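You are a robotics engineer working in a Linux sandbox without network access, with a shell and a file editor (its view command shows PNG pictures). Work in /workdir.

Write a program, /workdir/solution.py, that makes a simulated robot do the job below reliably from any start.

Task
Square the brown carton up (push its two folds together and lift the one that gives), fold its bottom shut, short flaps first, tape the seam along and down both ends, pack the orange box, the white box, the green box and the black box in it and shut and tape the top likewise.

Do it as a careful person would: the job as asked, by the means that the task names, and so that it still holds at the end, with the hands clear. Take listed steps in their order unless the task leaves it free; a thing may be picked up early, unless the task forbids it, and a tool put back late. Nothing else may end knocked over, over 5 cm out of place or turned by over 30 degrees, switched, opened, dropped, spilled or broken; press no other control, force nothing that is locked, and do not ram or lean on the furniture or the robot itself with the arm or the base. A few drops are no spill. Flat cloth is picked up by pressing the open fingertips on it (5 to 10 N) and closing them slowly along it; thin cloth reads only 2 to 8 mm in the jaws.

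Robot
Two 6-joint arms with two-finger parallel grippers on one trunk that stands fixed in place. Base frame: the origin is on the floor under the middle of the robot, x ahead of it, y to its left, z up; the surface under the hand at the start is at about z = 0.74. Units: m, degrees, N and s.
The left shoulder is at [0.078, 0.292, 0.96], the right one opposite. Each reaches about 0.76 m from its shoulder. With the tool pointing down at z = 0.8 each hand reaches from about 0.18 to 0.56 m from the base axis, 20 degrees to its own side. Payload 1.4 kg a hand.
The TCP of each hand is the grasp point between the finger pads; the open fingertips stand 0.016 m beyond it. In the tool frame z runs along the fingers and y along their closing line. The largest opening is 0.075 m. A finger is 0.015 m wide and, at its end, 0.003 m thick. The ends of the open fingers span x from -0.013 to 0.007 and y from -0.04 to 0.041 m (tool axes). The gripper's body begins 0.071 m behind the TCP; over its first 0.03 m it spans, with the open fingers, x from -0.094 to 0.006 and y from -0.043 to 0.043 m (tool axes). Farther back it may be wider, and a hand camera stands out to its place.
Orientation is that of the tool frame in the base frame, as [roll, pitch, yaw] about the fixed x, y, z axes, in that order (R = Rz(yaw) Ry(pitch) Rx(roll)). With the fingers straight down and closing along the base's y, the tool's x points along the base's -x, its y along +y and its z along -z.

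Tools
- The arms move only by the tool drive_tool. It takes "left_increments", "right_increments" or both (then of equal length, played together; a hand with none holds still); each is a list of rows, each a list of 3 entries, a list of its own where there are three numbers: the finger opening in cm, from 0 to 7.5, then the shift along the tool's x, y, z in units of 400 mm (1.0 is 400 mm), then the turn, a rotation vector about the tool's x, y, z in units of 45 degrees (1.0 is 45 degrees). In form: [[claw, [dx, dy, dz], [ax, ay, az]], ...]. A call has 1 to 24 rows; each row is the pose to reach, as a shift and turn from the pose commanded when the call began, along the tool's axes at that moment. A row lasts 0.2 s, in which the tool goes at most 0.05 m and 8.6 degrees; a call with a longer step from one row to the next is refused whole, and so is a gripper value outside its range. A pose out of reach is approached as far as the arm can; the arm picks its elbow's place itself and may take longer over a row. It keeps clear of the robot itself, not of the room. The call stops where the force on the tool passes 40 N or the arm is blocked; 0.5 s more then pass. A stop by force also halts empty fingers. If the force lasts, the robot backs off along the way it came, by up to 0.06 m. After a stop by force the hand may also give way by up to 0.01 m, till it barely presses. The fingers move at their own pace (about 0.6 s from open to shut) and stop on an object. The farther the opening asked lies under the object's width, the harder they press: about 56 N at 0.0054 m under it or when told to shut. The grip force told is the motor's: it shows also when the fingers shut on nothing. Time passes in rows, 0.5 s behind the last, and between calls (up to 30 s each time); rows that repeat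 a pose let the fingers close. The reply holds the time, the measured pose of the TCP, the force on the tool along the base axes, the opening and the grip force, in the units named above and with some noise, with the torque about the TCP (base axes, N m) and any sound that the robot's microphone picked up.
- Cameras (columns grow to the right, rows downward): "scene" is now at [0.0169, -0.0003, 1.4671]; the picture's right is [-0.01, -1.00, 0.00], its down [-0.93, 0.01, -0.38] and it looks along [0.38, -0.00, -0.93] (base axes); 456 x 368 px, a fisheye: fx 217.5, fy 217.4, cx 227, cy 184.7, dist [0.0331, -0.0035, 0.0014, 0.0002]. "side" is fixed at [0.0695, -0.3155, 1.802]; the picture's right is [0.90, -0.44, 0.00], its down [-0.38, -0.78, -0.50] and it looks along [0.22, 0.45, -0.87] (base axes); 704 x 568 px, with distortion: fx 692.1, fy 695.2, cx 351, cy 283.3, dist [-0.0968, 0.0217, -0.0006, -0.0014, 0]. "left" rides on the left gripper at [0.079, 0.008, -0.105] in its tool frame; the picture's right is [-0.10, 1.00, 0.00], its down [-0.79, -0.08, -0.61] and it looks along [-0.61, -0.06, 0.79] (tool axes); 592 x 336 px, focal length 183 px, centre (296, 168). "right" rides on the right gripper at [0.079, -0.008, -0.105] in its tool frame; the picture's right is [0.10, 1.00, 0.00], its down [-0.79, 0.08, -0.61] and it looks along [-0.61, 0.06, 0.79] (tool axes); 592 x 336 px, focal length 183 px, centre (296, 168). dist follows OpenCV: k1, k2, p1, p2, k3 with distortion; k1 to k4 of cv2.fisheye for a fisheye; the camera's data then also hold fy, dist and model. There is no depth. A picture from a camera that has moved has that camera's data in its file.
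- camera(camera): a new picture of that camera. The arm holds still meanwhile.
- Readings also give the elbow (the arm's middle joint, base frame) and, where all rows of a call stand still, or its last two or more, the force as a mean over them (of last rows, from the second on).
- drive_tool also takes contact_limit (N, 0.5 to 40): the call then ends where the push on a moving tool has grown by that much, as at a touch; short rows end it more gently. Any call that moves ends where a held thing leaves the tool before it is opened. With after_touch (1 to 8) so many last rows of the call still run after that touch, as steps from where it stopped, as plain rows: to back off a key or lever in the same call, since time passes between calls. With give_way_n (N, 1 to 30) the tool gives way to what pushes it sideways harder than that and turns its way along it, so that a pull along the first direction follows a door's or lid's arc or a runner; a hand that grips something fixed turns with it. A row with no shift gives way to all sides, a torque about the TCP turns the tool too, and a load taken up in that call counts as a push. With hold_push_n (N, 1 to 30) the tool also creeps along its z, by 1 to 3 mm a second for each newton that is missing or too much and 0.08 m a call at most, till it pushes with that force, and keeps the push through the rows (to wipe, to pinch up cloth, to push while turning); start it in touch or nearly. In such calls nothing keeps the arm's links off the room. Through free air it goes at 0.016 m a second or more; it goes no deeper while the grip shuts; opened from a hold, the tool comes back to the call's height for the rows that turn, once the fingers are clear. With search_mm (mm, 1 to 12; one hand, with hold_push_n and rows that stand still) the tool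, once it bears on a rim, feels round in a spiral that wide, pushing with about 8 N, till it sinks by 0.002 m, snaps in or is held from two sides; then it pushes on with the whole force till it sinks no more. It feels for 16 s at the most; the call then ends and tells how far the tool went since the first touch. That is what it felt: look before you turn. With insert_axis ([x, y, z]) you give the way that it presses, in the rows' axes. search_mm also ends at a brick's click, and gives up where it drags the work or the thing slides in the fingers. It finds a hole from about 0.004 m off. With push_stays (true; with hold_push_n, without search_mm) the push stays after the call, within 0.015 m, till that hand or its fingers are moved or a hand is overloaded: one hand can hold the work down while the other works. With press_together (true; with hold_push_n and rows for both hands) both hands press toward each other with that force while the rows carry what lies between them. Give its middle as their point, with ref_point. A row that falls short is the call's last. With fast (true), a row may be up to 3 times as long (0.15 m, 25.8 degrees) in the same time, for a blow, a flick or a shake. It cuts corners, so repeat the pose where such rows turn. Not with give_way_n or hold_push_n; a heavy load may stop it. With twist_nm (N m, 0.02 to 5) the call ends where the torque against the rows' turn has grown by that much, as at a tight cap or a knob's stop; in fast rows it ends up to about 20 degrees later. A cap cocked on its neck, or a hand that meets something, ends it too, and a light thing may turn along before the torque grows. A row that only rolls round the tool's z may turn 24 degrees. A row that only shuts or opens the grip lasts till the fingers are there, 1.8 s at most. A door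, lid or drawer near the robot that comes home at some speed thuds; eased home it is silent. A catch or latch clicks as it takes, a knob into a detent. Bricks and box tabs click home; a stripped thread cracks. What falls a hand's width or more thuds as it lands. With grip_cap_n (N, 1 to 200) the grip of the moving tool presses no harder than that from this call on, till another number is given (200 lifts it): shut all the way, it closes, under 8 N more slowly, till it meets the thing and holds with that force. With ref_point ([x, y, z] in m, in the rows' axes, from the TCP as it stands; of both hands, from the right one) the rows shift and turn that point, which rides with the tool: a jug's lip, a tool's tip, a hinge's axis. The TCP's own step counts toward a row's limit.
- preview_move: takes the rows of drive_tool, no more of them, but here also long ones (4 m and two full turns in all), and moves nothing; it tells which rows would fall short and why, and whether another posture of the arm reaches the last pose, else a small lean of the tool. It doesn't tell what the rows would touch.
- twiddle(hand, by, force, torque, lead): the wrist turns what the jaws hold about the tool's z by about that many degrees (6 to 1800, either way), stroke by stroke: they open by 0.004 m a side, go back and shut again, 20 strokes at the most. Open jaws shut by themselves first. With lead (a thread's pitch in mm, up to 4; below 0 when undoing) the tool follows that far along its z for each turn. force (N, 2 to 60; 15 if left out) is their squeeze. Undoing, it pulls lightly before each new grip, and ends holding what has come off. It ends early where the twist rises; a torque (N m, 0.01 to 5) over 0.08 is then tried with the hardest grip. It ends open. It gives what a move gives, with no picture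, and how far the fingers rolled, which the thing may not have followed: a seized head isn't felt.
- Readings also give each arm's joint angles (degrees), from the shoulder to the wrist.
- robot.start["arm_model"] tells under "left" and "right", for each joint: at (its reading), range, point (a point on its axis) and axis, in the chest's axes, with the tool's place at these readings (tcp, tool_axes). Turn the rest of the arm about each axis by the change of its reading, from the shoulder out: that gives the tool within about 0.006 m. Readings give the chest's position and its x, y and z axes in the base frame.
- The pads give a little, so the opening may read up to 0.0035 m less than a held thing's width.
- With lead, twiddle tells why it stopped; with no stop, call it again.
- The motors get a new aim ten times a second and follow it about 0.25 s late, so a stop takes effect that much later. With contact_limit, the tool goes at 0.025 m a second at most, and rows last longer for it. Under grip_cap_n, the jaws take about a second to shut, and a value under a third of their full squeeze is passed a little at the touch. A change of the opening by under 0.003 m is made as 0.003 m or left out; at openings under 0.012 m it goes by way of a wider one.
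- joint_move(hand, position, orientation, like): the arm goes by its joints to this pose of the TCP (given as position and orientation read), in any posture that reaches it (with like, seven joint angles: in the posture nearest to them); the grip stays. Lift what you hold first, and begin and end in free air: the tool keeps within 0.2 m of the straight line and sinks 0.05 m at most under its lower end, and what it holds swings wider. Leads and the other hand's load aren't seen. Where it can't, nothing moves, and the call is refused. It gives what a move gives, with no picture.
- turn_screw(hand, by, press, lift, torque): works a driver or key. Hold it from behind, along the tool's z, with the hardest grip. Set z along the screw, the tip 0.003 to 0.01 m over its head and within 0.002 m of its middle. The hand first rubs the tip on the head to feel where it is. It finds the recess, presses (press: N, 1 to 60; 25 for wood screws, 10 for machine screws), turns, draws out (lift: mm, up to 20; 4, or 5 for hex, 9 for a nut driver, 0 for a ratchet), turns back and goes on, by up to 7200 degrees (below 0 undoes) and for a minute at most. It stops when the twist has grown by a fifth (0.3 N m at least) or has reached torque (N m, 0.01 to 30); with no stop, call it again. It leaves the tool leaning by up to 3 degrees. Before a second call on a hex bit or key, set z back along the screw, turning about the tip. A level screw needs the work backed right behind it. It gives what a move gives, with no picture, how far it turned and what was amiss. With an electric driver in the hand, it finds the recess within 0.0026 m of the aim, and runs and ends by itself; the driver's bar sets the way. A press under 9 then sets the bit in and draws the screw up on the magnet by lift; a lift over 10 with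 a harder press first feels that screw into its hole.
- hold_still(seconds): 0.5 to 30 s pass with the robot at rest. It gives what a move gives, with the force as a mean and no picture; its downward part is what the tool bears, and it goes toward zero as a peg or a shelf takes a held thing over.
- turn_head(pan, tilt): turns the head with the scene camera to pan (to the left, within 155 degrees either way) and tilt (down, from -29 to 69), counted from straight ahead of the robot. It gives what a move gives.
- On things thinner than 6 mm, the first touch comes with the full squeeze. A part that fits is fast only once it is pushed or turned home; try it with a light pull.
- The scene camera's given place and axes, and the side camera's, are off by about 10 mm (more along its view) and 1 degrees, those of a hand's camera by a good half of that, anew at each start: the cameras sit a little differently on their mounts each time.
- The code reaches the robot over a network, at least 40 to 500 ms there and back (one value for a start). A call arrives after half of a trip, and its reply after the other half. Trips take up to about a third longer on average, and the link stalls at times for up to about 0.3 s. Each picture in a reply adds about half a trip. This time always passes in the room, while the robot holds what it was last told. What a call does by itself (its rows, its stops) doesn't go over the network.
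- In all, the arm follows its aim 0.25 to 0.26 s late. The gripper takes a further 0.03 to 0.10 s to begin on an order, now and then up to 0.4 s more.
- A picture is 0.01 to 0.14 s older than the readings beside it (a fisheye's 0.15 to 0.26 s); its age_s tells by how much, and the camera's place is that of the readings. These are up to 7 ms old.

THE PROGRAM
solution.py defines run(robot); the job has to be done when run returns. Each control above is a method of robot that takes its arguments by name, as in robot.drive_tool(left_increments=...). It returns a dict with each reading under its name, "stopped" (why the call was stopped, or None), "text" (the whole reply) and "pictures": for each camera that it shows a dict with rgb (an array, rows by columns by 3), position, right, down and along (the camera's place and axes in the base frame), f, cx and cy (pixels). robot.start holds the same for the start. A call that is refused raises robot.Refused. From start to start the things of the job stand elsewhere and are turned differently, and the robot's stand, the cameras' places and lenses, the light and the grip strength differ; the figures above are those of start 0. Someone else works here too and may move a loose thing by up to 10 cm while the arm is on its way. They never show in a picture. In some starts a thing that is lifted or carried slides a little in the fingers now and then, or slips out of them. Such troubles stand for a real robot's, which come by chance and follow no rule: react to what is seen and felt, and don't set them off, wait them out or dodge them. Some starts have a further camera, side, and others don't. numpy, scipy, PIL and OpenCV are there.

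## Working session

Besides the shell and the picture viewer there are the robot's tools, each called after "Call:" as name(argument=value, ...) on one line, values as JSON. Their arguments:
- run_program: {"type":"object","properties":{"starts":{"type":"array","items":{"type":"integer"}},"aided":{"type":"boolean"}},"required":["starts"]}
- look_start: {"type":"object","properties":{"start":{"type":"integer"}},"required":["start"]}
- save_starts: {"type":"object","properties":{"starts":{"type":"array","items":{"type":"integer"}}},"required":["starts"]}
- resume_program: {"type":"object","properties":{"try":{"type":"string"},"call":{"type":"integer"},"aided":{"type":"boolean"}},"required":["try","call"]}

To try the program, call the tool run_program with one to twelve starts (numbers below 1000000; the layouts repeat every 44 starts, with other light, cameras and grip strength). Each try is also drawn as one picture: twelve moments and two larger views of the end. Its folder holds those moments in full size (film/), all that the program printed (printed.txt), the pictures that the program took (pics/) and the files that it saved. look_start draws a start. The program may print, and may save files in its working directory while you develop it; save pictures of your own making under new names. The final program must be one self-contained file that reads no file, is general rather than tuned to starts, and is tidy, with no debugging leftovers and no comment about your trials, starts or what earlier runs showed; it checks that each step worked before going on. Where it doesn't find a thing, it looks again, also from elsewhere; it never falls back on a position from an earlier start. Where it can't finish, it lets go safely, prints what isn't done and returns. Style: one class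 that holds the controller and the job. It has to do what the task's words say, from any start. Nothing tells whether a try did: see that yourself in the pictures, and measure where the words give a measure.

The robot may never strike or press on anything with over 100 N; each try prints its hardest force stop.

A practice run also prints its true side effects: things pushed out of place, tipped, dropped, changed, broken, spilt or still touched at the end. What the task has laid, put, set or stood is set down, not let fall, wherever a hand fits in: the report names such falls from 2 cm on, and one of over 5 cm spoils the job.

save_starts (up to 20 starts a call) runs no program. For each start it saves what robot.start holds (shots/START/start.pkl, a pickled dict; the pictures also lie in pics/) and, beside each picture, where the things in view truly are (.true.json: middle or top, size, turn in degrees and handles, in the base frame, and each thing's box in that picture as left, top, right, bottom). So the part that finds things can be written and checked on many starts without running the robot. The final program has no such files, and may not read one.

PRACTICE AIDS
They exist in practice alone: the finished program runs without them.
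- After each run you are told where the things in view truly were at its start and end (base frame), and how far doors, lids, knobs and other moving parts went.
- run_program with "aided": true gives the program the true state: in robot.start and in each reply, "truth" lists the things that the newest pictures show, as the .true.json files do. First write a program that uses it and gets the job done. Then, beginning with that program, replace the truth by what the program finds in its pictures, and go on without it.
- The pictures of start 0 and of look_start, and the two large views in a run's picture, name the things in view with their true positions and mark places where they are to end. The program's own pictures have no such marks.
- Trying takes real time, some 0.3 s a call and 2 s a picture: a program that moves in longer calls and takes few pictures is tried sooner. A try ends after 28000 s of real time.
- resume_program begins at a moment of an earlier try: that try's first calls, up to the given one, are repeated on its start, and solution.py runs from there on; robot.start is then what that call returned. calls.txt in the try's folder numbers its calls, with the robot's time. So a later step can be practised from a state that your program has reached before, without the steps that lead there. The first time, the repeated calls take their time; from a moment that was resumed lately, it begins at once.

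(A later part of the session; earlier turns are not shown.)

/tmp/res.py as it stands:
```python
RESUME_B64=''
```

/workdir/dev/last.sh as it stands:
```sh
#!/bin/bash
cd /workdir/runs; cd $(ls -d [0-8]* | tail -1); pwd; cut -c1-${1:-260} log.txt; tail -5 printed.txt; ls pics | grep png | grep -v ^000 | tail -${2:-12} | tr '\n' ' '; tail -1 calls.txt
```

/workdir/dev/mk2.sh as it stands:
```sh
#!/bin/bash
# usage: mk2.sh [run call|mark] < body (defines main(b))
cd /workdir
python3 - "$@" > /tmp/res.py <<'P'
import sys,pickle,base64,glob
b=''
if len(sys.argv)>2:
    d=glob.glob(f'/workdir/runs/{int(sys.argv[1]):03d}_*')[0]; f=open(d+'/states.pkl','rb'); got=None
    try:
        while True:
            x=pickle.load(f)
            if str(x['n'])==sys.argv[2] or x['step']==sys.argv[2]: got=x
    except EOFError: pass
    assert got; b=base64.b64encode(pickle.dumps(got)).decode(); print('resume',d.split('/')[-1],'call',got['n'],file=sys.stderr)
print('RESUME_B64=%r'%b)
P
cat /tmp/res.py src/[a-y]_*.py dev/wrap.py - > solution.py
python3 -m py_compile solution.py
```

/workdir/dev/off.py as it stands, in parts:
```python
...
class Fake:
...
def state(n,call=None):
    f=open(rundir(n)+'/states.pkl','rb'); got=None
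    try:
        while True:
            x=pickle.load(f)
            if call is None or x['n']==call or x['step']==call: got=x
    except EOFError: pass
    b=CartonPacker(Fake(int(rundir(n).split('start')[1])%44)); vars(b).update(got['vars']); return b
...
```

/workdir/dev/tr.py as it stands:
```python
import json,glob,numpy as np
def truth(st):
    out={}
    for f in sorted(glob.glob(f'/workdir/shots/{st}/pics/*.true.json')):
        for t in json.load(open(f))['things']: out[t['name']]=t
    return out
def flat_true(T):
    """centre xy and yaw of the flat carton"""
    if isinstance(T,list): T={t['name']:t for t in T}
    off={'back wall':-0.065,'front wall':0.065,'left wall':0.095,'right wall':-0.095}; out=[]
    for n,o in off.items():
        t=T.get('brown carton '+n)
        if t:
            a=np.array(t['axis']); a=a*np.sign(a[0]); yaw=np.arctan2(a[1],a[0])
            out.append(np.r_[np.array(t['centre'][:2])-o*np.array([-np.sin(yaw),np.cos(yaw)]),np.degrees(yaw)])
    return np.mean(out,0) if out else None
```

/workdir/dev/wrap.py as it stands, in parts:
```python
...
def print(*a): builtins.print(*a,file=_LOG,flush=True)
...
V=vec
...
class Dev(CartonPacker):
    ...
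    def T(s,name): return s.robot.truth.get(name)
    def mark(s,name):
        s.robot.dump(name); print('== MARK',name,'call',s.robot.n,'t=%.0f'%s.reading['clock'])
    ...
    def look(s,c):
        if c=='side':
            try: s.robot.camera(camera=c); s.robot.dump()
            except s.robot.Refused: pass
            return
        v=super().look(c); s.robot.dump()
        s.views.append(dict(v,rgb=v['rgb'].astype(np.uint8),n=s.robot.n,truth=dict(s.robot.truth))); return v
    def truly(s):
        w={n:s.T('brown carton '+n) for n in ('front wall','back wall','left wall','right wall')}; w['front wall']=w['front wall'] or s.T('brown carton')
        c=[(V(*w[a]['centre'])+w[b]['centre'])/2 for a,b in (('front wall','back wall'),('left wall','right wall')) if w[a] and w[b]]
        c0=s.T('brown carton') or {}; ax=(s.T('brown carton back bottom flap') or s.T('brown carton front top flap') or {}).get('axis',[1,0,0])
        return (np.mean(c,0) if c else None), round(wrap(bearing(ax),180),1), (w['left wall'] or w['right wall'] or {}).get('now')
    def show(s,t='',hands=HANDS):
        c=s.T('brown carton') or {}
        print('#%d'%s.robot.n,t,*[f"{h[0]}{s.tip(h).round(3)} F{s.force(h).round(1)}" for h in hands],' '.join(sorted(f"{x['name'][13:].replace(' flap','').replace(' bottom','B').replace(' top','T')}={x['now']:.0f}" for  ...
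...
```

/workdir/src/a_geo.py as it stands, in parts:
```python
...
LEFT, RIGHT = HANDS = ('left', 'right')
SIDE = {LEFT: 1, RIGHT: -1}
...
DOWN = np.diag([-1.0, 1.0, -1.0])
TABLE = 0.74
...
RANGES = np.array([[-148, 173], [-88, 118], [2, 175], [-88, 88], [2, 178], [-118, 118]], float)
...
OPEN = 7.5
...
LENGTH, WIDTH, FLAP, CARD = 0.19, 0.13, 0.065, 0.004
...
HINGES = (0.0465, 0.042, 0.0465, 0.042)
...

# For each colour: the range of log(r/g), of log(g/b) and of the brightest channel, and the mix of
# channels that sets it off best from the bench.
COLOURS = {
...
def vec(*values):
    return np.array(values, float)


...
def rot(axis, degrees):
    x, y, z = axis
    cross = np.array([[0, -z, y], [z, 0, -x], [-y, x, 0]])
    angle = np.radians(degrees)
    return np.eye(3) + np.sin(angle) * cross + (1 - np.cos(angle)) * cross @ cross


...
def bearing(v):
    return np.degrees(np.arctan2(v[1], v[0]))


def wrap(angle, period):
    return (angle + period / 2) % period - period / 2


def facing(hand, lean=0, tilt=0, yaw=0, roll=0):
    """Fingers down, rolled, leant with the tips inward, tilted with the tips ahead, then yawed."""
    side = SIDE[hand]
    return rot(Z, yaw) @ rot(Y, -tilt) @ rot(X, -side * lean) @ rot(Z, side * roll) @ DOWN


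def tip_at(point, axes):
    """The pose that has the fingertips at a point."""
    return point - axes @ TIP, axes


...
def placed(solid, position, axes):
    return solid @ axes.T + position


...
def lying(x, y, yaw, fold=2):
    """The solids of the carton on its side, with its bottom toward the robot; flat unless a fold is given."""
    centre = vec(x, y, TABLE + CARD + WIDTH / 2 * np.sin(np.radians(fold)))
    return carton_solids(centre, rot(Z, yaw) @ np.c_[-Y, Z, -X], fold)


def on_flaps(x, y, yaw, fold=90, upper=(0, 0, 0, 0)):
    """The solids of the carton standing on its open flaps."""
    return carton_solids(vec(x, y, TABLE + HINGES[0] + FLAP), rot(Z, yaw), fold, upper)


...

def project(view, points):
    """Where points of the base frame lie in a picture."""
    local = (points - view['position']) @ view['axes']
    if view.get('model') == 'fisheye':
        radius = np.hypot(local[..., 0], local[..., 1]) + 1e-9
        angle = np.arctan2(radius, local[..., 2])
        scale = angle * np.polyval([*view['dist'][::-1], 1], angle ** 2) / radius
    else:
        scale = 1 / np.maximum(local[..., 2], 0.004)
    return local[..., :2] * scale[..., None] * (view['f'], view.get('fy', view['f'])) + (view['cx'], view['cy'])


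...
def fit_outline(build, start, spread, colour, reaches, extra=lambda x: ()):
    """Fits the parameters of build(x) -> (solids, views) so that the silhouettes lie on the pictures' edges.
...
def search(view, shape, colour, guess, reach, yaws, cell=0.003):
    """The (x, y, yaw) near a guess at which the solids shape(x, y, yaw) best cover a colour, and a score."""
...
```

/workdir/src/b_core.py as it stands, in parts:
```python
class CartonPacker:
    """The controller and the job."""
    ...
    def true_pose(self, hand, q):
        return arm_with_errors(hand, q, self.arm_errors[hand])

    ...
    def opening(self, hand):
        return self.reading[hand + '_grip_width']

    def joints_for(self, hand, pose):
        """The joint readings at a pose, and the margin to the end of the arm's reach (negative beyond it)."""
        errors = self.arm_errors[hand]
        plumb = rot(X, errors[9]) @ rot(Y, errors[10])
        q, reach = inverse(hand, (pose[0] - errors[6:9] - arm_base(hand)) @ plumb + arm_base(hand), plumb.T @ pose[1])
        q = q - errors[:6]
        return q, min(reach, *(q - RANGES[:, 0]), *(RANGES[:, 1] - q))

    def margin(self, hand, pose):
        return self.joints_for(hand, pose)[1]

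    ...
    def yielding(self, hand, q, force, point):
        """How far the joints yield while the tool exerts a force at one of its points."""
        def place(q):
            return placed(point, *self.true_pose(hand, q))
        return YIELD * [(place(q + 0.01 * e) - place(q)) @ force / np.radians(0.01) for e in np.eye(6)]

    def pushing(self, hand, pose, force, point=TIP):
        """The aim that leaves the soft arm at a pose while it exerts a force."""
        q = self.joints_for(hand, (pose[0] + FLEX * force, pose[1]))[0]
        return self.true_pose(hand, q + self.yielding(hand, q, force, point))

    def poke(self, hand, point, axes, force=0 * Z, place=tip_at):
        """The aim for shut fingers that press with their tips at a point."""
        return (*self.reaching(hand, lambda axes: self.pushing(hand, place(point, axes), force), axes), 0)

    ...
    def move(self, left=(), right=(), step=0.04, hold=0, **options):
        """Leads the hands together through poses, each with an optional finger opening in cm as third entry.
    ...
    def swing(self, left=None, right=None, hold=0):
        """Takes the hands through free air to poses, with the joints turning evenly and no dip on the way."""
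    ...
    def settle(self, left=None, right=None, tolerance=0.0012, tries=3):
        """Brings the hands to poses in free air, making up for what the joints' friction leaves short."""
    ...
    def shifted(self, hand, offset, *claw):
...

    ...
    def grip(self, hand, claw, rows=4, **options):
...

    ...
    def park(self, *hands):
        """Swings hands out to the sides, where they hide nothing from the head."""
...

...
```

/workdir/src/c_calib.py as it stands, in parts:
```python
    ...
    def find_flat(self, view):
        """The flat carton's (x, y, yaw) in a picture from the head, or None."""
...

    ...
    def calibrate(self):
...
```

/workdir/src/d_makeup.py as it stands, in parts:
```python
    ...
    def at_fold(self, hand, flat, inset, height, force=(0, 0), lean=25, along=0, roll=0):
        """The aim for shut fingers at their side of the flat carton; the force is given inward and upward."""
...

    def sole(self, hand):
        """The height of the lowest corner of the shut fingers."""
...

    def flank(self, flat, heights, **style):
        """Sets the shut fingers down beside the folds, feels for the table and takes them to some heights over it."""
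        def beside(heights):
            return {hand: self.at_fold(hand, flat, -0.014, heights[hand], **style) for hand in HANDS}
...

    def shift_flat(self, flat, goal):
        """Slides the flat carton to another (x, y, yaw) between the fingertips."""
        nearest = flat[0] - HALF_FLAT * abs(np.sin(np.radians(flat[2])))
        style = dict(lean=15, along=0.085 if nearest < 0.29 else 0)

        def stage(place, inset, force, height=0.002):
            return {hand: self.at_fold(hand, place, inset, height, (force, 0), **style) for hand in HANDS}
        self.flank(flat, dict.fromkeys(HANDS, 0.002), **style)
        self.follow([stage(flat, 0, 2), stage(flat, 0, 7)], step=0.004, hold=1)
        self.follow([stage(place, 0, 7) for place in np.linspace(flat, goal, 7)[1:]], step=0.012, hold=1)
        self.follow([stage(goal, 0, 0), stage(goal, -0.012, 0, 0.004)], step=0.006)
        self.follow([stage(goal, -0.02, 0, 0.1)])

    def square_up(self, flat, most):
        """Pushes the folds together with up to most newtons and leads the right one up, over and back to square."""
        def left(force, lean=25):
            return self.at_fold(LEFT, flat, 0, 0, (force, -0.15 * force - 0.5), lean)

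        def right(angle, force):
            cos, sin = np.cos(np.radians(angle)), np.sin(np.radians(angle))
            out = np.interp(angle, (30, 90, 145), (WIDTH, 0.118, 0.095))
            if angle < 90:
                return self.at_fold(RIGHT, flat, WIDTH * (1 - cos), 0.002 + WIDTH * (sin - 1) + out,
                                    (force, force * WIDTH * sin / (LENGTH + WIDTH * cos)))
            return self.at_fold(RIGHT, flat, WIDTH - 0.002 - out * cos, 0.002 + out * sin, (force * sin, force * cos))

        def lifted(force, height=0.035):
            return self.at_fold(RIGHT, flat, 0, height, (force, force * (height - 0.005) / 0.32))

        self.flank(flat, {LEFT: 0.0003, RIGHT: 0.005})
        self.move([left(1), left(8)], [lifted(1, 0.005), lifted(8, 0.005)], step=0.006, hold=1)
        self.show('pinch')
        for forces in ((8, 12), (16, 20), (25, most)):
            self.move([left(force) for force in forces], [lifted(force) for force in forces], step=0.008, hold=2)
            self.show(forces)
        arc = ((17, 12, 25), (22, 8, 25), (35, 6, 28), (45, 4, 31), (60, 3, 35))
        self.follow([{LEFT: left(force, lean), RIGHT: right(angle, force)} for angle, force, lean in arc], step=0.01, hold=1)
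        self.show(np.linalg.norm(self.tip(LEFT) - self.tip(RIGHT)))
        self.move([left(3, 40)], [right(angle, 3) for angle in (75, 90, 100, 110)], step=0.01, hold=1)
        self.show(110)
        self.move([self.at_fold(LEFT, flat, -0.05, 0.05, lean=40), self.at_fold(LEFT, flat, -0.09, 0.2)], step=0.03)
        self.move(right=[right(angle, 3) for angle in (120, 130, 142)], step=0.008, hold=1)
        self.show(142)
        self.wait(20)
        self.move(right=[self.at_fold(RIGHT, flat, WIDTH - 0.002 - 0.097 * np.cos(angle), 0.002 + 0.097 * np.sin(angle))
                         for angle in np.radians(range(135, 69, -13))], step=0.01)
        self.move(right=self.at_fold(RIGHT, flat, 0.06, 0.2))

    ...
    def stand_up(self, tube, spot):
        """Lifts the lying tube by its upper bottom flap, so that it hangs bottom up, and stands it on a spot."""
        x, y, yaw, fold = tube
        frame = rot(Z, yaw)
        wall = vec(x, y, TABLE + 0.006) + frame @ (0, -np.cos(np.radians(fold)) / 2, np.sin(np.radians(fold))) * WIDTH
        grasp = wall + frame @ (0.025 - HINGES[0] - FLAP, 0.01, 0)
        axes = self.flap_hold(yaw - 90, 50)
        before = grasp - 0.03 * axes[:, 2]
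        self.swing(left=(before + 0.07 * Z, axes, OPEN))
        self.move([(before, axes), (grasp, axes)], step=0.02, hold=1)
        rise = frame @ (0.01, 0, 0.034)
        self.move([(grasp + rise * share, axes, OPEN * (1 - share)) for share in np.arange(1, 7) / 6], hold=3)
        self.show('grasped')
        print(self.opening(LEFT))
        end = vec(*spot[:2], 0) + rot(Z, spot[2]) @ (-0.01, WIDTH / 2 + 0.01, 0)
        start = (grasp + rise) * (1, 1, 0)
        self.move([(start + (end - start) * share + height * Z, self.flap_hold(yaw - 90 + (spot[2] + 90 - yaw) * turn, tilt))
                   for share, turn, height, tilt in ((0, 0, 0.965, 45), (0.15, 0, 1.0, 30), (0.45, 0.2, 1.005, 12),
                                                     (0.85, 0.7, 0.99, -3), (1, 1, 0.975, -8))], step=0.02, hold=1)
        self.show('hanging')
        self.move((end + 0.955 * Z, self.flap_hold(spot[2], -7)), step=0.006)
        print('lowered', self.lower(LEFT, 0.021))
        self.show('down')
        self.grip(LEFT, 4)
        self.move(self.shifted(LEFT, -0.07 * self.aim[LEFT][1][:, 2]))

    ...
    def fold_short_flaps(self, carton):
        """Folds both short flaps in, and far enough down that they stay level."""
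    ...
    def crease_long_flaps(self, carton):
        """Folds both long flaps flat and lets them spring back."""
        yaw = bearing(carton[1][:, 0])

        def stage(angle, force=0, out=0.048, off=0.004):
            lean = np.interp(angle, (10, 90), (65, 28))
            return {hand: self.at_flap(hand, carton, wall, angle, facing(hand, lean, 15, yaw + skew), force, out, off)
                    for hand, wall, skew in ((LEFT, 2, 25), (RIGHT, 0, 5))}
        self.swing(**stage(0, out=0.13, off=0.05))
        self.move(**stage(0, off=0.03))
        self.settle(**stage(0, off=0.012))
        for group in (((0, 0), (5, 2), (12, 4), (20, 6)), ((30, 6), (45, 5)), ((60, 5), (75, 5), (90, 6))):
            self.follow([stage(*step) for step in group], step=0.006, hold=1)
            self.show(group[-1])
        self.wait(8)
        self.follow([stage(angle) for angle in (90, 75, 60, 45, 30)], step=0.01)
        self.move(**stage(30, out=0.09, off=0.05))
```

```bash
cd /workdir; dev/last.sh
```

```text
/workdir/runs/043_start26
[0.3733 0.0145 0.4446] [2468 2341]
== MARK calibrated call 34 t=71
flat [0.3733 0.0145 0.4472] (None, np.float64(0.0), None)
flank {'left': np.float64(0.7383871367315427), 'right': np.float64(0.7383560506369905)} {'left': np.float64(0.7383871367315427), 'right': np.float64(0.7383560506369905)} {'left': np.float64(0.0007749206235722061), 'right': np.float64(0.0006944041399777889)}
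flat [ 0.3693 -0.0456 -0.2186] (None, np.float64(0.0), None)
== MARK shifted call 46 t=97
flank {'left': np.float64(0.7382511237883221), 'right': np.float64(0.7383106262796578)} {'left': np.float64(0.7377976132217909), 'right': np.float64(0.7391157975567819)} {'left': np.float64(-0.0006516781643682856), 'right': np.float64(0.00012627450225843884)}
#53 pinch l[0.368 0.118 0.74 ] F[-1.6 14.6 11. ] r[ 0.368 -0.2    0.747] F[ 1.5 -9.4  0.1]    
#54 (8, 12) l[0.368 0.117 0.741] F[-0.6 18.9 11.3] r[ 0.37  -0.197  0.778] F[ 0.9 -9.8 -0.6]    
#55 (16, 20) l[0.368 0.115 0.741] F[-1.  27.8 14.1] r[ 0.369 -0.19   0.782] F[  2.4 -18.8   2.8]    
#56 STOPPED stopped in row 5 (left hand): the force on the tool passed its limit at 40 N (the readings are from after the stop); the commanded pose is now the mea
#56 (25, 30) l[0.369 0.118 0.741] F[0.  5.4 6.5] r[ 0.369 -0.197  0.781] F[ 0.8 -4.5  0.2]    
#57 0.27662933508335835 l[0.368 0.118 0.74 ] F[ 1.8 15.8 16.6] r[ 0.37  -0.133  0.857] F[ 1.6 -6.5  5.8]    
#58 110 l[0.368 0.116 0.742] F[-0.6 16.9 11.8] r[ 0.367 -0.03   0.86 ] F[-1.8 -4.5  5. ]    
#60 142 l[0.371 0.2   0.936] F[1.1 0.1 0. ] r[0.367 0.006 0.829] F[ -0.4 -18.   28.9]    
tube [ 0.3663  0.0044 -6.    ] 0.80947036 [ 0.3679  0.0115 -1.3406 85.3318] [[77 71]] (None, np.float64(0.0), None)
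== MARK squared call 65 t=161
#68 grasped l[0.306 0.007 0.908] F[ 0.4 -0.8 -1.2] r[ 0.176 -0.518  0.984] F[ 0.7 -1.1  0.3]    
0.0058
#69 hanging l[0.451 0.056 0.962] F[-3.9  1.4 -2. ] r[ 0.176 -0.518  0.984] F[ 0.1 -0.3 -0.4]    
lowered True
#73 down l[0.445 0.056 0.939] F[-0.2  2.8 12.9] r[ 0.176 -0.518  0.984] F[ 0.  -0.7 -0.3]    
stood [  0.397   0.018 -42.   ] 0.7487133 [  0.3846   0.0209 -46.0046  86.3856   0.5693   1.0655  -6.5624   0.5518] [[93 91]] (None, np.float64(0.0), None)
== MARK stood call 77 t=190
#84 (30, 2.5) l[0.311 0.066 0.934] F[-3.3  4.2  2.1] r[ 0.426 -0.046  0.943] F[ 6.6 -1.5  1.9]    
#85 (90, 2.5) l[0.331 0.045 0.894] F[-1.8  1.1  4.9] r[ 0.404 -0.026  0.903] F[4.6 0.9 2.9]    
#86 (135, 3) l[0.328 0.047 0.861] F[ 1.9 -1.6  0.7] r[ 0.411 -0.034  0.866] F[1.2 2.7 3.1]    
#87 (165, 4) l[0.309 0.066 0.847] F[0.7 0.  0. ] r[ 0.426 -0.05   0.851] F[ 0.7  3.1 -0.4]    
short [  0.3834   0.0235 -44.7576  86.5546  -1.141   -6.2779] [[92 81]] (None, np.float64(0.0), None)
== MARK short call 92 t=230
#99 (20, 6) l[0.418 0.06  0.945] F[6.3 4.6 1.6] r[ 0.349 -0.011  0.96 ] F[-5.1 -3.9  0.5]    
#100 (45, 5) l[0.405 0.048 0.936] F[5.8 3.6 4.4] r[0.362 0.003 0.948] F[-2.7 -3.5  3.3]    
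#101 (90, 6) l[0.395 0.036 0.9  ] F[-1.3  0.5  3.9] r[0.373 0.016 0.913] F[ 0.  -1.   4.7]    
long [  0.3803   0.0206 -44.1375  86.677   50.902   52.8557] [[80 76]] (None, np.float64(0.0), None)
#107  l[0.169 0.527 0.991] F[1.4 1.2 1.5] r[ 0.174 -0.521  0.984] F[-1.2  1.9 -1.6]    
== MARK creased call 107 t=266
033_right.png 035_right.png 038_right.png 040_right.png 043_scene.png 044_scene.png 058_scene.png 083_scene.png 097_scene.png 114_scene.png 130_scene.png 131_side.png 107 267.1 s camera
```

```bash
cd /workdir; for r in 037 038 039 041 042; do d=$(ls -d runs/${r}_* | head -1); echo "=== $d"; sed -n '/^def main/,$p' $d/solution.py | cut -c1-330; done; cut -c1-230 runs/039_start26/log.txt | head -40
```

```text
=== runs/037_start26
def main(b):
    b.look('side'); c=true_carton(b); b.c=c; top=0.8995
    R=facing(RIGHT,0,45,42); x0=c[0]+0.05
    def H(z,f,claw): return b.pushing(RIGHT,tip_at(V(x0,c[1],z),R),-f*Z)+(claw,)
    b.swing(left=(V(0.34,0.31,0.95),facing(LEFT,0,BETA),6),right=H(0.97,0,7.5))
    b.settle(right=H(0.945,0,7.5)); b.show('pre')
    b.move(right=[H(0.933,2,7.5),H(0.922,7,7),H(0.912,11,6.4),H(0.905,13,5.8)],step=0.008,hold=1); b.show('hold'); b.look('side')
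    g=dict(centre=(0.409,0.329,0.769),yaw=10); G=rot(Z,g['yaw']); gc=V(*g['centre']); b.gun=(gc,G); p=gc+G@GRASP; R=G@GT
    b.move(left=(p-0.05*R[:,2],R)); b.settle(left=(p,R)); b.grip(LEFT,0); gshow(b,'grasp'); print(b.opening(LEFT))
    b.move(left=[gun_pose(b,gc+G@ROLLER+dz*Z,G) for dz in (0.01,0.05,0.15)],step=0.02,hold=1); gshow(b,'lift'); b.look('side')
    b.swing(left=gun_pose(b,V(0.25,0.27,0.96),upright(-5))); b.look('side'); gshow(b,'up')
    b.move(left=gun_pose(b,V(c[0]-0.135,c[1],0.93),upright(-5)),hold=2); b.look('side'); b.look('scene'); b.look('left'); gshow(b,'ready'); b.mark('ready')
=== runs/038_start26
def main(b):
    c=b.c; top=0.8995; xw=c[0]-0.099; G=upright(-5)
    P=lambda x,z,F=0*Z:gun_pose(b,V(x,c[1],z),G,F)
    b.move(left=P(xw-0.03,0.862)); b.settle(left=P(xw-0.018,0.862)); print(roller(b))
    for f in (2,4):
        b.move(left=P(xw-0.012,0.862,f*X),step=0.005,hold=2); b.look('side'); gshow(b,('wall',f))
    for z in (0.88,0.897):
        b.move(left=P(xw-0.012,z,4*X),step=0.005,hold=1); b.look('side'); gshow(b,('up',z))
    b.mark('edge')
    b.move(left=[P(xw-0.012*np.cos(a),top+0.012*np.sin(a),4*np.cos(a)*X-8*np.sin(a)*Z) for a in np.radians([0,30,60,90])],step=0.004,hold=1); b.look('side'); gshow(b,'over')
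    for x in (0.025,0.05):
        b.move(left=P(xw+x,top+0.012,-10*Z),step=0.006,hold=1); b.look('side'); gshow(b,('top',x))
    b.look('scene'); b.mark('started')
=== runs/039_start26
def main(b):
    c=b.c; top=0.8995; xw=c[0]-0.099; G=upright(-5)
    P=lambda x,z,F=0*Z:gun_pose(b,V(x,c[1],z),G,F)
    R=facing(RIGHT,0,45,42); x0=c[0]+0.05
    b.move(right=[tip_at(V(x0,c[1],0.905),R),tip_at(V(x0,c[1]-0.01,0.95),R),tip_at(V(x0,c[1]-0.12,0.97),R)],step=0.02); b.look('side'); gshow(b,'released')
    b.swing(right=peek(b,RIGHT,V(xw+0.01,c[1],0.89),0,55,75,0,0.22),hold=2); b.look('right')
    b.move(left=P(xw+0.10,top+0.012,-10*Z+3*X),step=0.008,hold=1); b.look('side'); b.look('right'); gshow(b,'top')
    b.mark('mid')
=== runs/041_start26
def main(b):
    c=b.c; top=0.8995; xw=c[0]-0.099; xe=c[0]+0.097
    P=lambda x,z,F=0*Z,lam=-5,y=0:gun_pose(b,V(x,c[1]-0.004+y,z),upright(lam),F)
    b.move(left=P(xe+0.06,top-0.01),step=0.008,hold=1); b.look('side'); gshow(b,'up1')
    b.move(left=P(xe+0.06,top+0.04),step=0.008,hold=1); b.look('side'); gshow(b,'up2')
    b.move(left=P(xe+0.0,top+0.07,y=0.08),step=0.015,hold=1); b.look('side'); gshow(b,'up3')
    b.move(right=b.shifted(RIGHT,0.06*Z-0.03*Y),step=0.02)
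    b.swing(right=peek(b,RIGHT,V(xe+0.0,c[1],0.89),0,45,60,0,0.22),hold=2); b.look('right'); b.look('side'); b.look('scene'); b.mark('away')
=== runs/042_start26
def main(b):
    c=b.c; top=0.8995; xw=c[0]-0.099; xe=c[0]+0.097
    b.move(right=b.shifted(RIGHT,0.03*Z-0.1*Y))
    for t,cam in ((V(xw,c[1],0.87),V(xw-0.09,c[1]-0.1,1.0)),(V(xe,c[1],0.87),V(xe+0.09,c[1]-0.12,1.0))):
        best=[]
        for a in range(0,360,10):
            p=look_at(b,RIGHT,cam,t,rot(unit(t-cam),a)@Z); S=np.concatenate([placed(s,*p[:2]) for s in hand_solids(0.075)])
            free=np.min(np.max(np.abs(S-V(c[0],c[1],0.82))-V(0.1,0.07,0.08),axis=1))
            ok=free>0.015 and S[:,2].min()>0.81 and not np.any((S[:,0]<0.17)&(S[:,2]<0.92)) and not np.any((S[:,0]<0.12)&(abs(S[:,1])<0.12))
            if ok: best.append((b.joints_for(RIGHT,p)[1],a,p))
        m,a,p=max(best,key=lambda x:x[0]); print('!!',m,a)
        b.swing(right=(V(0.33,-0.15,1.0),facing(RIGHT,20,20)))
        b.swing(right=p,hold=2); b.look('right')
#150 released l[0.258 0.106 1.091] F[-1.7 -1.   7. ] r[0.413 0.002 0.964] F[ 2.9  1.4 -0.1] backB=91 frontB=91 leftB=98 right wall=87 rightB=98 [0.359, 0.059, 0.851] 0.0 90
      roller [0.2918 0.1241 0.9086] lean -0.1 side -0.2 gun off [-0. -4.  1.] -37.0 90 []
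#155 top l[0.319 0.108 1.086] F[-3.1 -0.9  3.2] r[0.253 0.046 0.945] F[ 1.   0.8 -0.3] backB=91 frontB=91 leftB=98 right wall=87 rightB=98 [0.359, 0.059, 0.851] 0.0 90
      roller [0.3764 0.1313 0.9098] lean -7.4 side 1.6 gun off [ 1. -4.  1.] 13.0 88 []
== MARK mid call 155 t=335
```

```bash
cd /workdir; cat > /tmp/a.py <<'E'
exec(open('/workdir/dev/off.py').read())
b=CartonPacker(Fake(26))
ROLLER=vec(0.1415,-0.0505,0.003); COM=vec(0.03,0,0)
H={LEFT:(vec(-0.05,-0.017,-0.002),rot(Y,-27)@DOWN),RIGHT:(vec(-0.092,-0.017,0.002),rot(Y,20))}
def hp(h,pt,G,at=ROLLER): return pt+G@(H[h][0]-at),G@H[h][1]
def mg(h,pose,w=4.5,F=0*Z):
    pose=b.pushing(h,pose,F,(ROLLER-H[h][0])@H[h][1])
    q,m0=b.joints_for(h,pose); q=q+b.yielding(h,q,w*Z,(COM-H[h][0])@H[h][1])
    return min(m0,*(q-RANGES[:,0]),*(RANGES[:,1]-q)),q.round()
res=[]
for x in (0.3,0.34,0.38,0.42):
  for y in (-0.05,0,0.05):
    for z in (1.05,1.1,1.15):
      for yaw in (-20,0,20):
        for pitch in (-20,0,20,40):
          for roll in (-20,0,20):
            G=rot(Z,yaw)@rot(Y,pitch)@rot(X,roll)@np.c_[X,-Z,Y]; ms=[]
            for h in HANDS:
                p,R=hp(h,vec(x,y,z),G,vec(-0.07,-0.017,0)); ms+= [mg(h,(p,R))[0],b.margin(h,(p-0.06*R[:,2],R))]
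            res.append((round(min(ms),1),x,y,z,yaw,pitch,roll))
res.sort(reverse=True); print(*res[:12],sep='\n')
print([r for r in res if r[4:]==(0,0,0)][:6]); print([r for r in res if r[4:]==(0,20,0)][:6])
# taping
up=lambda psi,lam:rot(Z,psi)@rot(Y,lam)@np.c_[-Z,-X,Y]
for c in (vec(.38,0,0),vec(.42,.06,0),vec(.42,-.06,0),vec(.38,-.06,0),vec(.38,.06,0)):
  t=rot(Z,-45)@X; print(c,end=' ')
  for s,z,lam,F in((-.14,.97,0,0*Z),(-.111,.85,0,4*t),(-.111,.9,0,4*t),(0,.912,10,-5*Z+3*t),(.1,.912,40,-5*Z+3*t),(.111,.85,42,-4*t-3*Z),(.15,.85,0,0*Z),(.15,.97,0,0*Z)):
    m,q=mg(RIGHT,hp(RIGHT,c+s*t+z*Z,up(-45,lam)),F=F); print(round(m),end=' ')
    if c[1]==0: print(q)
  print()
E
python3 /tmp/a.py
```

```text
(np.float64(34.1), 0.42, 0.05, 1.15, 0, 20, 20)
(np.float64(33.8), 0.42, 0, 1.1, 0, 40, 20)
(np.float64(32.0), 0.34, 0, 1.15, 0, 40, 20)
(np.float64(31.1), 0.38, 0.05, 1.1, 0, 40, 20)
(np.float64(30.6), 0.42, -0.05, 1.15, 0, 40, 20)
(np.float64(30.6), 0.42, -0.05, 1.1, 0, 40, 20)
(np.float64(30.3), 0.42, 0.05, 1.05, 0, 40, 20)
(np.float64(30.2), 0.38, 0.05, 1.15, 0, 20, 20)
(np.float64(30.1), 0.42, 0, 1.15, 0, 20, 20)
(np.float64(29.7), 0.34, 0.05, 1.1, 0, 40, 20)
(np.float64(29.6), 0.38, 0, 1.15, 0, 40, 20)
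(np.float64(29.0), 0.38, 0.05, 1.15, 20, 20, 20)
[(np.float64(24.4), 0.42, 0.05, 1.15, 0, 0, 0), (np.float64(24.4), 0.42, 0.05, 1.1, 0, 0, 0), (np.float64(24.4), 0.42, 0, 1.15, 0, 0, 0), (np.float64(24.4), 0.42, 0, 1.1, 0, 0, 0), (np.float64(24.4), 0.42, -0.05, 1.15, 0, 0, 0), (np.float64(24.4), 0.42, -0.05, 1.1, 0, 0, 0)]
[(np.float64(20.8), 0.42, 0.05, 1.15, 0, 20, 0), (np.float64(20.8), 0.42, 0.05, 1.1, 0, 20, 0), (np.float64(20.8), 0.42, 0.05, 1.05, 0, 20, 0), (np.float64(20.2), 0.38, 0.05, 1.15, 0, 20, 0), (np.float64(20.2), 0.38, 0.05, 1.1, 0, 20, 0), (np.float64(20.2), 0.38, 0.05, 1.05, 0, 20, 0)]
[0.38 0.   0.  ] 54 [ 73.   4.  74.  29. 117.  11.]
60 [ 68.  -4. 111.   3. 118.   3.]
60 [ 68.  -4.  99.  15. 118.   3.]
66 [ 37.  -8. 101.  18.  83.   3.]
37 [-1. 19. 82. 12. 39. 13.]
25 [-2. 23. 92.  8. 27. 24.]
64 [ 21.  -4. 110.   0.  67.  -8.]
55 [21.  1. 78. 28. 67. -8.]

[0.42 0.06 0.  ] 29 62 62 66 43 32 71 44 
[ 0.42 -0.06  0.  ] 56 57 69 66 30 19 54 52 
[ 0.38 -0.06  0.  ] 55 54 65 65 30 18 55 53 
[0.38 0.06 0.  ] 36 57 57 67 44 32 70 56 
```

```bash
cd /workdir; python3 - <<'E'
p='src/d_makeup.py'; s=open(p).read()
a=s.index("        def beside(heights):"); b=s.index("    def shift_flat(")
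s=s[:a]+'''        def beside(gap, height=None):
            return {hand: self.at_fold(hand, flat, -gap, height or heights[hand], **style) for hand in HANDS}
        self.floor = dict.fromkeys(HANDS, TABLE)
        self.swing(**beside(0.018, 0.1))
        self.settle(**beside(0.018, 0.016), tries=1)
        self.move(**beside(0.018, -0.008), step=0.004, hold=2)
        self.show('touch')
        touched = {hand: self.sole(hand) + 0.001 for hand in HANDS}
        self.floor = dict(touched)
        for gap in (0.018, 0.013, 0.009, 0.006):
            self.move(**beside(gap), hold=1)
            errors = {hand: touched[hand] + heights[hand] - self.sole(hand) for hand in HANDS}
            self.floor = {hand: self.floor[hand] + 0.7 * errors[hand] for hand in HANDS}
            print('flank', vec(*touched.values()), vec(*errors.values()))

'''+s[b:]
s=s.replace("return self.at_fold(LEFT, flat, 0, 0, (force, -0.15 * force - 0.5), lean)","return self.at_fold(LEFT, flat, -0.003, 0.002, (force, -0.15 * force), lean)")
s=s.replace("self.flank(flat, {LEFT: 0.0003, RIGHT: 0.005})","self.flank(flat, {LEFT: 0.002, RIGHT: 0.005})")
s=s.replace("return self.at_fold(RIGHT, flat, 0, height, (force, force * (height - 0.005) / 0.32))","return self.at_fold(RIGHT, flat, -0.002, height, (force, force * (height - 0.005) / 0.32))")
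s=s.replace("out = np.interp(angle, (30, 90, 145), (WIDTH, 0.118, 0.095))","out = np.interp(angle, (30, 90, 145), (WIDTH, 0.118, 0.108))")
s=s.replace("""        self.move(right=[right(angle, 3) for angle in (120, 130, 142)], step=0.008, hold=1)
        self.show(142)
""","""        for angle in (120, 128, 133, 137, 141):
            self.move(right=right(angle, 3), step=0.008, hold=2)
            self.show(angle)
            if angle > 130 and np.linalg.norm(self.force(RIGHT)) > 12:
                break
""")
s=s.replace("rot(Z, spot[2]) @ (-0.01, WIDTH / 2 + 0.01, 0)","rot(Z, spot[2]) @ (0.012, WIDTH / 2 + 0.003, 0)")
s=s.replace("((60, 5), (75, 5), (90, 6))):","((60, 5), (75, 5), (92, 6))):")
open(p,'w').write(s)
p='src/a_geo.py'; s=open(p).read()
s=s.replace('''
# For each colour''','''
# The tape gun's frame has x from the handle to the nose and z up as it lies; it is drawn along toward -y.
ROLLER, ROLLER_RADIUS = np.array([0.1415, -0.0505, 0.003]), 0.012
GUN_MIDDLE, GUN_WEIGHT = np.array([0.03, 0, 0]), 4.5

# For each colour''')
s=s.replace('''def project(view''','''def seam_way(s):
    """The roller's middle and the surface's normal at a distance along the tape from the middle of the seam."""
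    half = LENGTH / 2 + CARD
    angle = np.clip((abs(s) - half) / ROLLER_RADIUS, 0, np.pi / 2)
    normal = vec(np.sign(s) * np.sin(angle), 0, np.cos(angle))
    down = max(abs(s) - half - ROLLER_RADIUS * np.pi / 2, 0)
    return vec(np.clip(s, -half, half), 0, HINGES[0] + CARD / 2 - down) + ROLLER_RADIUS * normal, normal


def project(view''')
open(p,'w').write(s)
E
cat > src/e_tape.py <<'E'
    # ---- The tape gun ----

    def with_gun(self, hand, point, frame, at=ROLLER):
        """The pose of a hand whose gun has some axes, and one of its points at a place."""
        grasp, axes = self.gun_hold[hand]
        return point + frame @ (grasp - at), frame @ axes

    def in_tool(self, hand, point):
        """A point of the gun in the frame of the hand that holds it."""
        grasp, axes = self.gun_hold[hand]
        return (point - grasp) @ axes

    def gun_pose(self, hand):
        position, axes = self.pose(hand)
        return placed(self.in_tool(hand, 0 * Z), position, axes), axes @ self.gun_hold[hand][1].T

    def bear_gun(self, hand):
        self.burden = {other: (GUN_WEIGHT * Z, self.in_tool(hand, GUN_MIDDLE)) if other == hand else None
                       for other in HANDS}

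    def take_gun(self, place):
        """Picks the gun up from its (x, y, yaw) with the left hand."""
        self.gun_hold = {LEFT: (vec(-0.05, -0.017, -0.002), rot(Y, -27) @ DOWN),
                         RIGHT: (vec(-0.092, -0.017, 0.002), rot(Y, 20))}
        position, axes = self.with_gun(LEFT, vec(*place[:2], TABLE + 0.029), rot(Z, place[2]), 0 * Z)
        self.swing(left=(position - 0.05 * axes[:, 2] + 0.1 * Z, axes, 6))
        self.move((position - 0.05 * axes[:, 2], axes))
        self.settle((position, axes))
        self.grip(LEFT, 0)
        print('gun width', self.opening(LEFT))
        self.bear_gun(LEFT)
        self.move([(position + height * Z, axes) for height in (0.01, 0.05, 0.2)], step=0.025)

    def hand_over(self, giver, taker):
        """Passes the gun from one hand to the other in the air, by its handle."""
        point, frame = vec(0.38, 0.02, 1.13), rot(Y, 30) @ rot(X, 20) @ np.c_[X, -Z, Y]
        poses = {hand: self.with_gun(hand, point, frame, vec(-0.07, -0.017, 0)) for hand in HANDS}
        back = {hand: (position - 0.075 * axes[:, 2], axes, OPEN) for hand, (position, axes) in poses.items()}
        self.swing(**{giver: poses[giver], taker: (back[taker][0] - 0.04 * back[taker][1][:, 2], *back[taker][1:])})
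        self.settle(**{giver: poses[giver], taker: back[taker]}, tries=2)
        self.look('side'); self.look('scene'); self.look(taker)
        self.settle(**{taker: self.with_gun(taker, *self.gun_pose(giver), 0 * Z)})
        self.grip(taker, 0)
        print('gun width', self.opening(taker)); self.gun_show(giver); self.gun_show(taker); self.look('side')
        self.bear_gun(taker)
        self.move(**{giver: (*poses[giver], 0), taker: poses[taker]}, hold=1)
        self.grip(giver, OPEN)
        self.move(**{giver: back[giver]})
        self.move(**{giver: self.shifted(giver, 0.08 * SIDE[giver] * Y)})

    def at_seam(self, carton, point, lean, force=0 * Z):
        """The right hand's aim for the roller at a point of the carton's frame, with the gun leaning ahead."""
        centre, frame = carton
        pose = self.with_gun(RIGHT, centre + frame @ point, frame @ rot(Y, lean) @ np.c_[-Z, -X, Y])
        return self.pushing(RIGHT, pose, frame @ force, self.in_tool(RIGHT, ROLLER))

    def roller(self, carton):
        """Where the roller is in the carton's frame."""
        return (placed(ROLLER, *self.gun_pose(RIGHT)) - carton[0]) @ carton[1]

    def hold_flaps(self, carton):
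        """Presses both long flaps down with the open left hand, a finger on each, on the seam's far half."""
        centre, frame = carton
        axes = facing(LEFT, 0, 45, bearing(frame[:, 0]) - 42)

        def stage(height, force, claw):
            point = centre + frame @ (0.05, 0, HINGES[0] + CARD / 2 + height)
            return (*self.pushing(LEFT, tip_at(point, axes), -force * Z), claw)
        self.swing(left=stage(0.09, 0, OPEN))
        self.settle(stage(0.048, 0, OPEN))
        self.move([stage(0.033, 2, OPEN), stage(0.022, 7, 7), stage(0.012, 11, 6.4), stage(0.005, 13, 5.8)],
                  step=0.008, hold=1)

    def brace(self, carton):
        """Takes the left hand off the seam and presses on the carton beside it."""
        centre, frame = carton

        def stage(height, force):
            point = centre + frame @ (0, 0.052, HINGES[0] + CARD / 2 + height)
            return self.poke(LEFT, point, facing(LEFT, 35, 20, bearing(frame[:, 0])), -force * Z)
        position, axes = self.pose(LEFT)
        self.move([(position, axes), (position + 0.035 * Z, axes), (position + frame @ (0, 0.07, 0.05), axes, 0)], step=0.02)
        self.move(stage(0.04, 0))
        self.settle(stage(0.012, 0), tries=2)
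        self.move([stage(0.002, 0), stage(0.002, 12)], step=0.006, hold=1)

    def roll(self, carton, state, until):
        """Draws the roller along the seam's way up to a distance, always from where it has really got to."""
        ways = np.arange(-0.19, 0.19, 0.0005)
        points = np.array([seam_way(s)[0] for s in ways])
        for _ in range(60):
            at = self.roller(carton) - state['error']
            s = ways[np.linalg.norm(points - at * (1, 0, 1), axis=1).argmin()]
            point, normal = seam_way(s)
            self.show('s %.4f off %.4f y %.4f drag %.1f side %.1f' % (s, (at - point) @ normal, at[1], state['drag'], state['side']), (RIGHT,))
            if s > until:
                return
            if abs(s) < 0.08 or -0.2 < s < -0.13:
                state['error'] = state['error'] + 0.6 * ((at - point) @ normal) * normal
            if state['goal'] is not None:
                state['drag'] = np.clip(state['drag'] + 50 * (state['goal'] - s), 0.5, 6)
            state['side'] -= 50 * at[1]
            from_corner = abs(abs(s + 0.004) - 0.108)
            state['goal'] = s + np.clip(from_corner / 2, 0.006, 0.02)
            point, normal = seam_way(state['goal'])
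            press = np.interp(from_corner, (0.012, 0.035), (2.5, 4.5))
            force = -press * normal + state['drag'] * np.cross(Y, normal) + state['side'] * Y
            lean = np.interp(state['goal'], (-0.05, 0.09), (0, 42))
            self.move(right=self.at_seam(carton, point + state['error'], lean, force), step=0.008, hold=1)

E
python3 - <<'E'
p='/workdir/dev/wrap.py'; s=open(p).read()
s=s.replace("    def truly(s):","""    def gun_show(s,h):
        g=s.T('red tape gun'); p,G=s.gun_pose(h)
        if g: print('   gun',h,p.round(4),'true-model (gun axes, mm)',((V(*g['centre'])-p)@G*1000).round(1),'handle',((V(*g['handles'][0])-p)@G*1000).round(1) if 'handles' in g else '')
    def truly(s):""")
open(p,'w').write(s)
E
dev/mk2.sh <<'E'
def main(b):
    x,counts=b.calibrate(); print(x[:3],counts.sum(0)); b.mark('calibrated')
    flat=b.find_flat(b.look('scene')); print('flat',flat,b.truly())
    b.square_up(flat,30); b.park(*HANDS)
    v=b.look('scene'); g,sc=search(v,lambda *x:lying(*x,90),'brown',(flat[0],flat[1]+0.065),0.08,range(-15,16,3))
    tube,c=fit_outline(lambda x:(lying(*x),[v]),(*g,90),(0.02,0.02,5,10),'brown',(6,3,2)); print('tube',g,sc,tube,c,b.truly()); b.mark('squared')
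    b.stand_up(tube,V(0.40,0,-45)); b.park(*HANDS)
    v=b.look('scene'); g,sc=search(v,on_flaps,'brown',(0.4,0),0.08,range(-66,-23,3))
    p,c=fit_outline(lambda x:(on_flaps(*x[:4],x[4:]),[v]),(*g,90,0,0,0,0),(0.02,0.02,5,5,5,5,5,5),'brown',(6,3,2)); print('stood',g,sc,p,c,b.truly()); b.mark('stood')
    carton=(V(p[0],p[1],0.851),rot(Z,p[2]))
    b.fold_short_flaps(carton); b.park(*HANDS)
    v=b.look('scene')
    p,c=fit_outline(lambda x:(on_flaps(*x[:4],(x[4],98,x[5],98)),[v]),(*p[:4],0,0),(0.02,0.02,5,5,5,5),'brown',(6,3,2)); print('short',p,c,b.truly()); b.mark('short')
    carton=(V(p[0],p[1],0.851),rot(Z,p[2]))
    b.crease_long_flaps(carton); b.park(*HANDS)
    v=b.look('scene'); b.look('side')
    p,c=fit_outline(lambda x:(on_flaps(*x[:4],(x[4],98,x[5],98)),[v]),(*p[:4],52,52),(0.02,0.02,5,5,5,5),'brown',(6,3,2)); print('long',p,c,b.truly()); b.show()
    b.carton=(V(p[0],p[1],0.851),rot(Z,p[2])); b.mark('creased')
    g=b.T('red tape gun'); b.gun_place=V(*g['centre'][:2],g['yaw'])
    b.take_gun(b.gun_place); b.look('side'); b.gun_show(LEFT); b.mark('gun')
    b.hand_over(LEFT,RIGHT); b.look('side'); b.gun_show(RIGHT); b.mark('handed')
    b.swing(left=b.true_pose(LEFT,b.PARKED),right=b.at_seam(b.carton,V(-0.15,0,0.12),0),hold=2); b.look('side'); b.look('scene'); b.gun_show(RIGHT); b.mark('upright')
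E
```

```text
(no output)
```

Call:
run_program(starts=[26], aided=true)

```text
start 26: the program ran to its end; ended at 285 s after 126 calls; force stops 0; side effects: ct gun is still touched; picture: runs/044_start26/film.png
truly, at the start (base frame, m): orange box middle [0.62, -0.148, 0.757], turned 109.0 degrees; brown carton inside top [0.333, 0.078, 0.808], turned -89.0 degrees; white box middle [0.574, 0.067, 0.757], turned -93.0 degrees; green box middle [0.615, 0.157, 0.757], turned -96.0 degrees; black box middle [0.54, 0.18, 0.757], turned -93.0 degrees; brown carton back bottom flap middle [0.295, -0.052, 0.75], turned to 0.0 degrees (shut 90.0, open 0.0); brown carton back wall middle [0.374, -0.051, 0.75], turned to 178.0 degrees (shut 90.0, open 0.0); brown carton front bottom flap middle [0.294, 0.078, 0.742], turned to 0.0 degrees (shut 90.0, open 0.0); brown carton left bottom flap middle [0.298, 0.108, 0.748], turned to 0.0 degrees (shut 90.0, open 0.0); red tape gun middle [0.409, 0.329, 0.769], turned 10.0 degrees; brown carton back top flap middle [0.453, -0.051, 0.75], turned to 0.0 degrees (shut 90.0, open 0.0); brown carton left wall middle [0.373, 0.109, 0.748], turned to 2.0 degrees (shut 90.0, open 0.0); brown carton left top flap middle [0.447, 0.109, 0.748], turned to 0.0 degrees (shut 90.0, open 0.0); brown carton front top flap middle [0.452, 0.079, 0.742], turned to 0.0 degrees (shut 90.0, open 0.0); white guide roller middle [0.405, 0.485, 0.762], turned -90.0 degrees; roll hub middle [0.29, 0.505, 0.756], turned -90.0 degrees
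truly, at the end (base frame, m): brown carton middle [0.354, -0.05, 0.851], turned -43.0 degrees; orange box middle [0.62, -0.148, 0.757], turned 109.0 degrees; brown carton inside top [0.4, -0.001, 0.891], turned -43.0 degrees; white box middle [0.574, 0.067, 0.757], turned -93.0 degrees; green box middle [0.615, 0.157, 0.757], turned -96.0 degrees; black box middle [0.54, 0.18, 0.757], turned -93.0 degrees; red tape gun middle [0.256, 0.135, 1.114], turned 70.0 degrees; roll hub middle [0.29, 0.505, 0.756], turned -90.0 degrees; clamp disc middle [0.3, 0.645, 0.747], turned -90.0 degrees; brown carton left bottom flap middle [0.355, 0.04, 0.886], turned to 102.5 degrees (shut 90.0, open 0.0); brown carton front bottom flap middle [0.373, -0.031, 0.917], turned to 53.0 degrees (shut 90.0, open 0.0); brown carton back bottom flap middle [0.433, 0.023, 0.917], turned to 53.1 degrees (shut 90.0, open 0.0); white guide roller middle [0.405, 0.485, 0.762], turned -90.0 degrees; brown carton left wall middle [0.333, 0.063, 0.851], turned to 87.0 degrees (shut 90.0, open 0.0); guard film roll middle [0.29, 0.785, 0.755], turned -90.0 degrees; black guide roller middle [0.47, 0.485, 0.762], turned -90.0 degrees
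truly, parts that move: brown carton back bottom flap turns from 90 (shut) to 0 (open) degrees: 0 at the start, -22.8 to 90.8 on the way, 53.1 at the end; brown carton back wall turns from 90 (shut) to 0 (open) degrees: 178 at the start, 45 to 178 on the way, 93 at the end; brown carton front bottom flap turns from 90 (shut) to 0 (open) degrees: 0 at the start, -1.5 to 90.8 on the way, 53 at the end; brown carton left bottom flap turns from 90 (shut) to 0 (open) degrees: 0 at the start, 0 to 163.9 on the way, 102.5 at the end; brown carton back top flap turns from 90 (shut) to 0 (open) degrees: 0 at the start, -2 to 0.9 on the way, -0.6 at the end; brown carton left wall turns from 90 (shut) to 0 (open) degrees: 2 at the start, 2 to 135 on the way, 87 at the end; brown carton left top flap turns from 90 (shut) to 0 (open) degrees: 0 at the start, 0 to 4.9 on the way, 1.1 at the end; brown carton front top flap turns from 90 (shut) to 0 (open) degrees: 0 at the start, 0 to 4 on the way, 2.2 at the end
```

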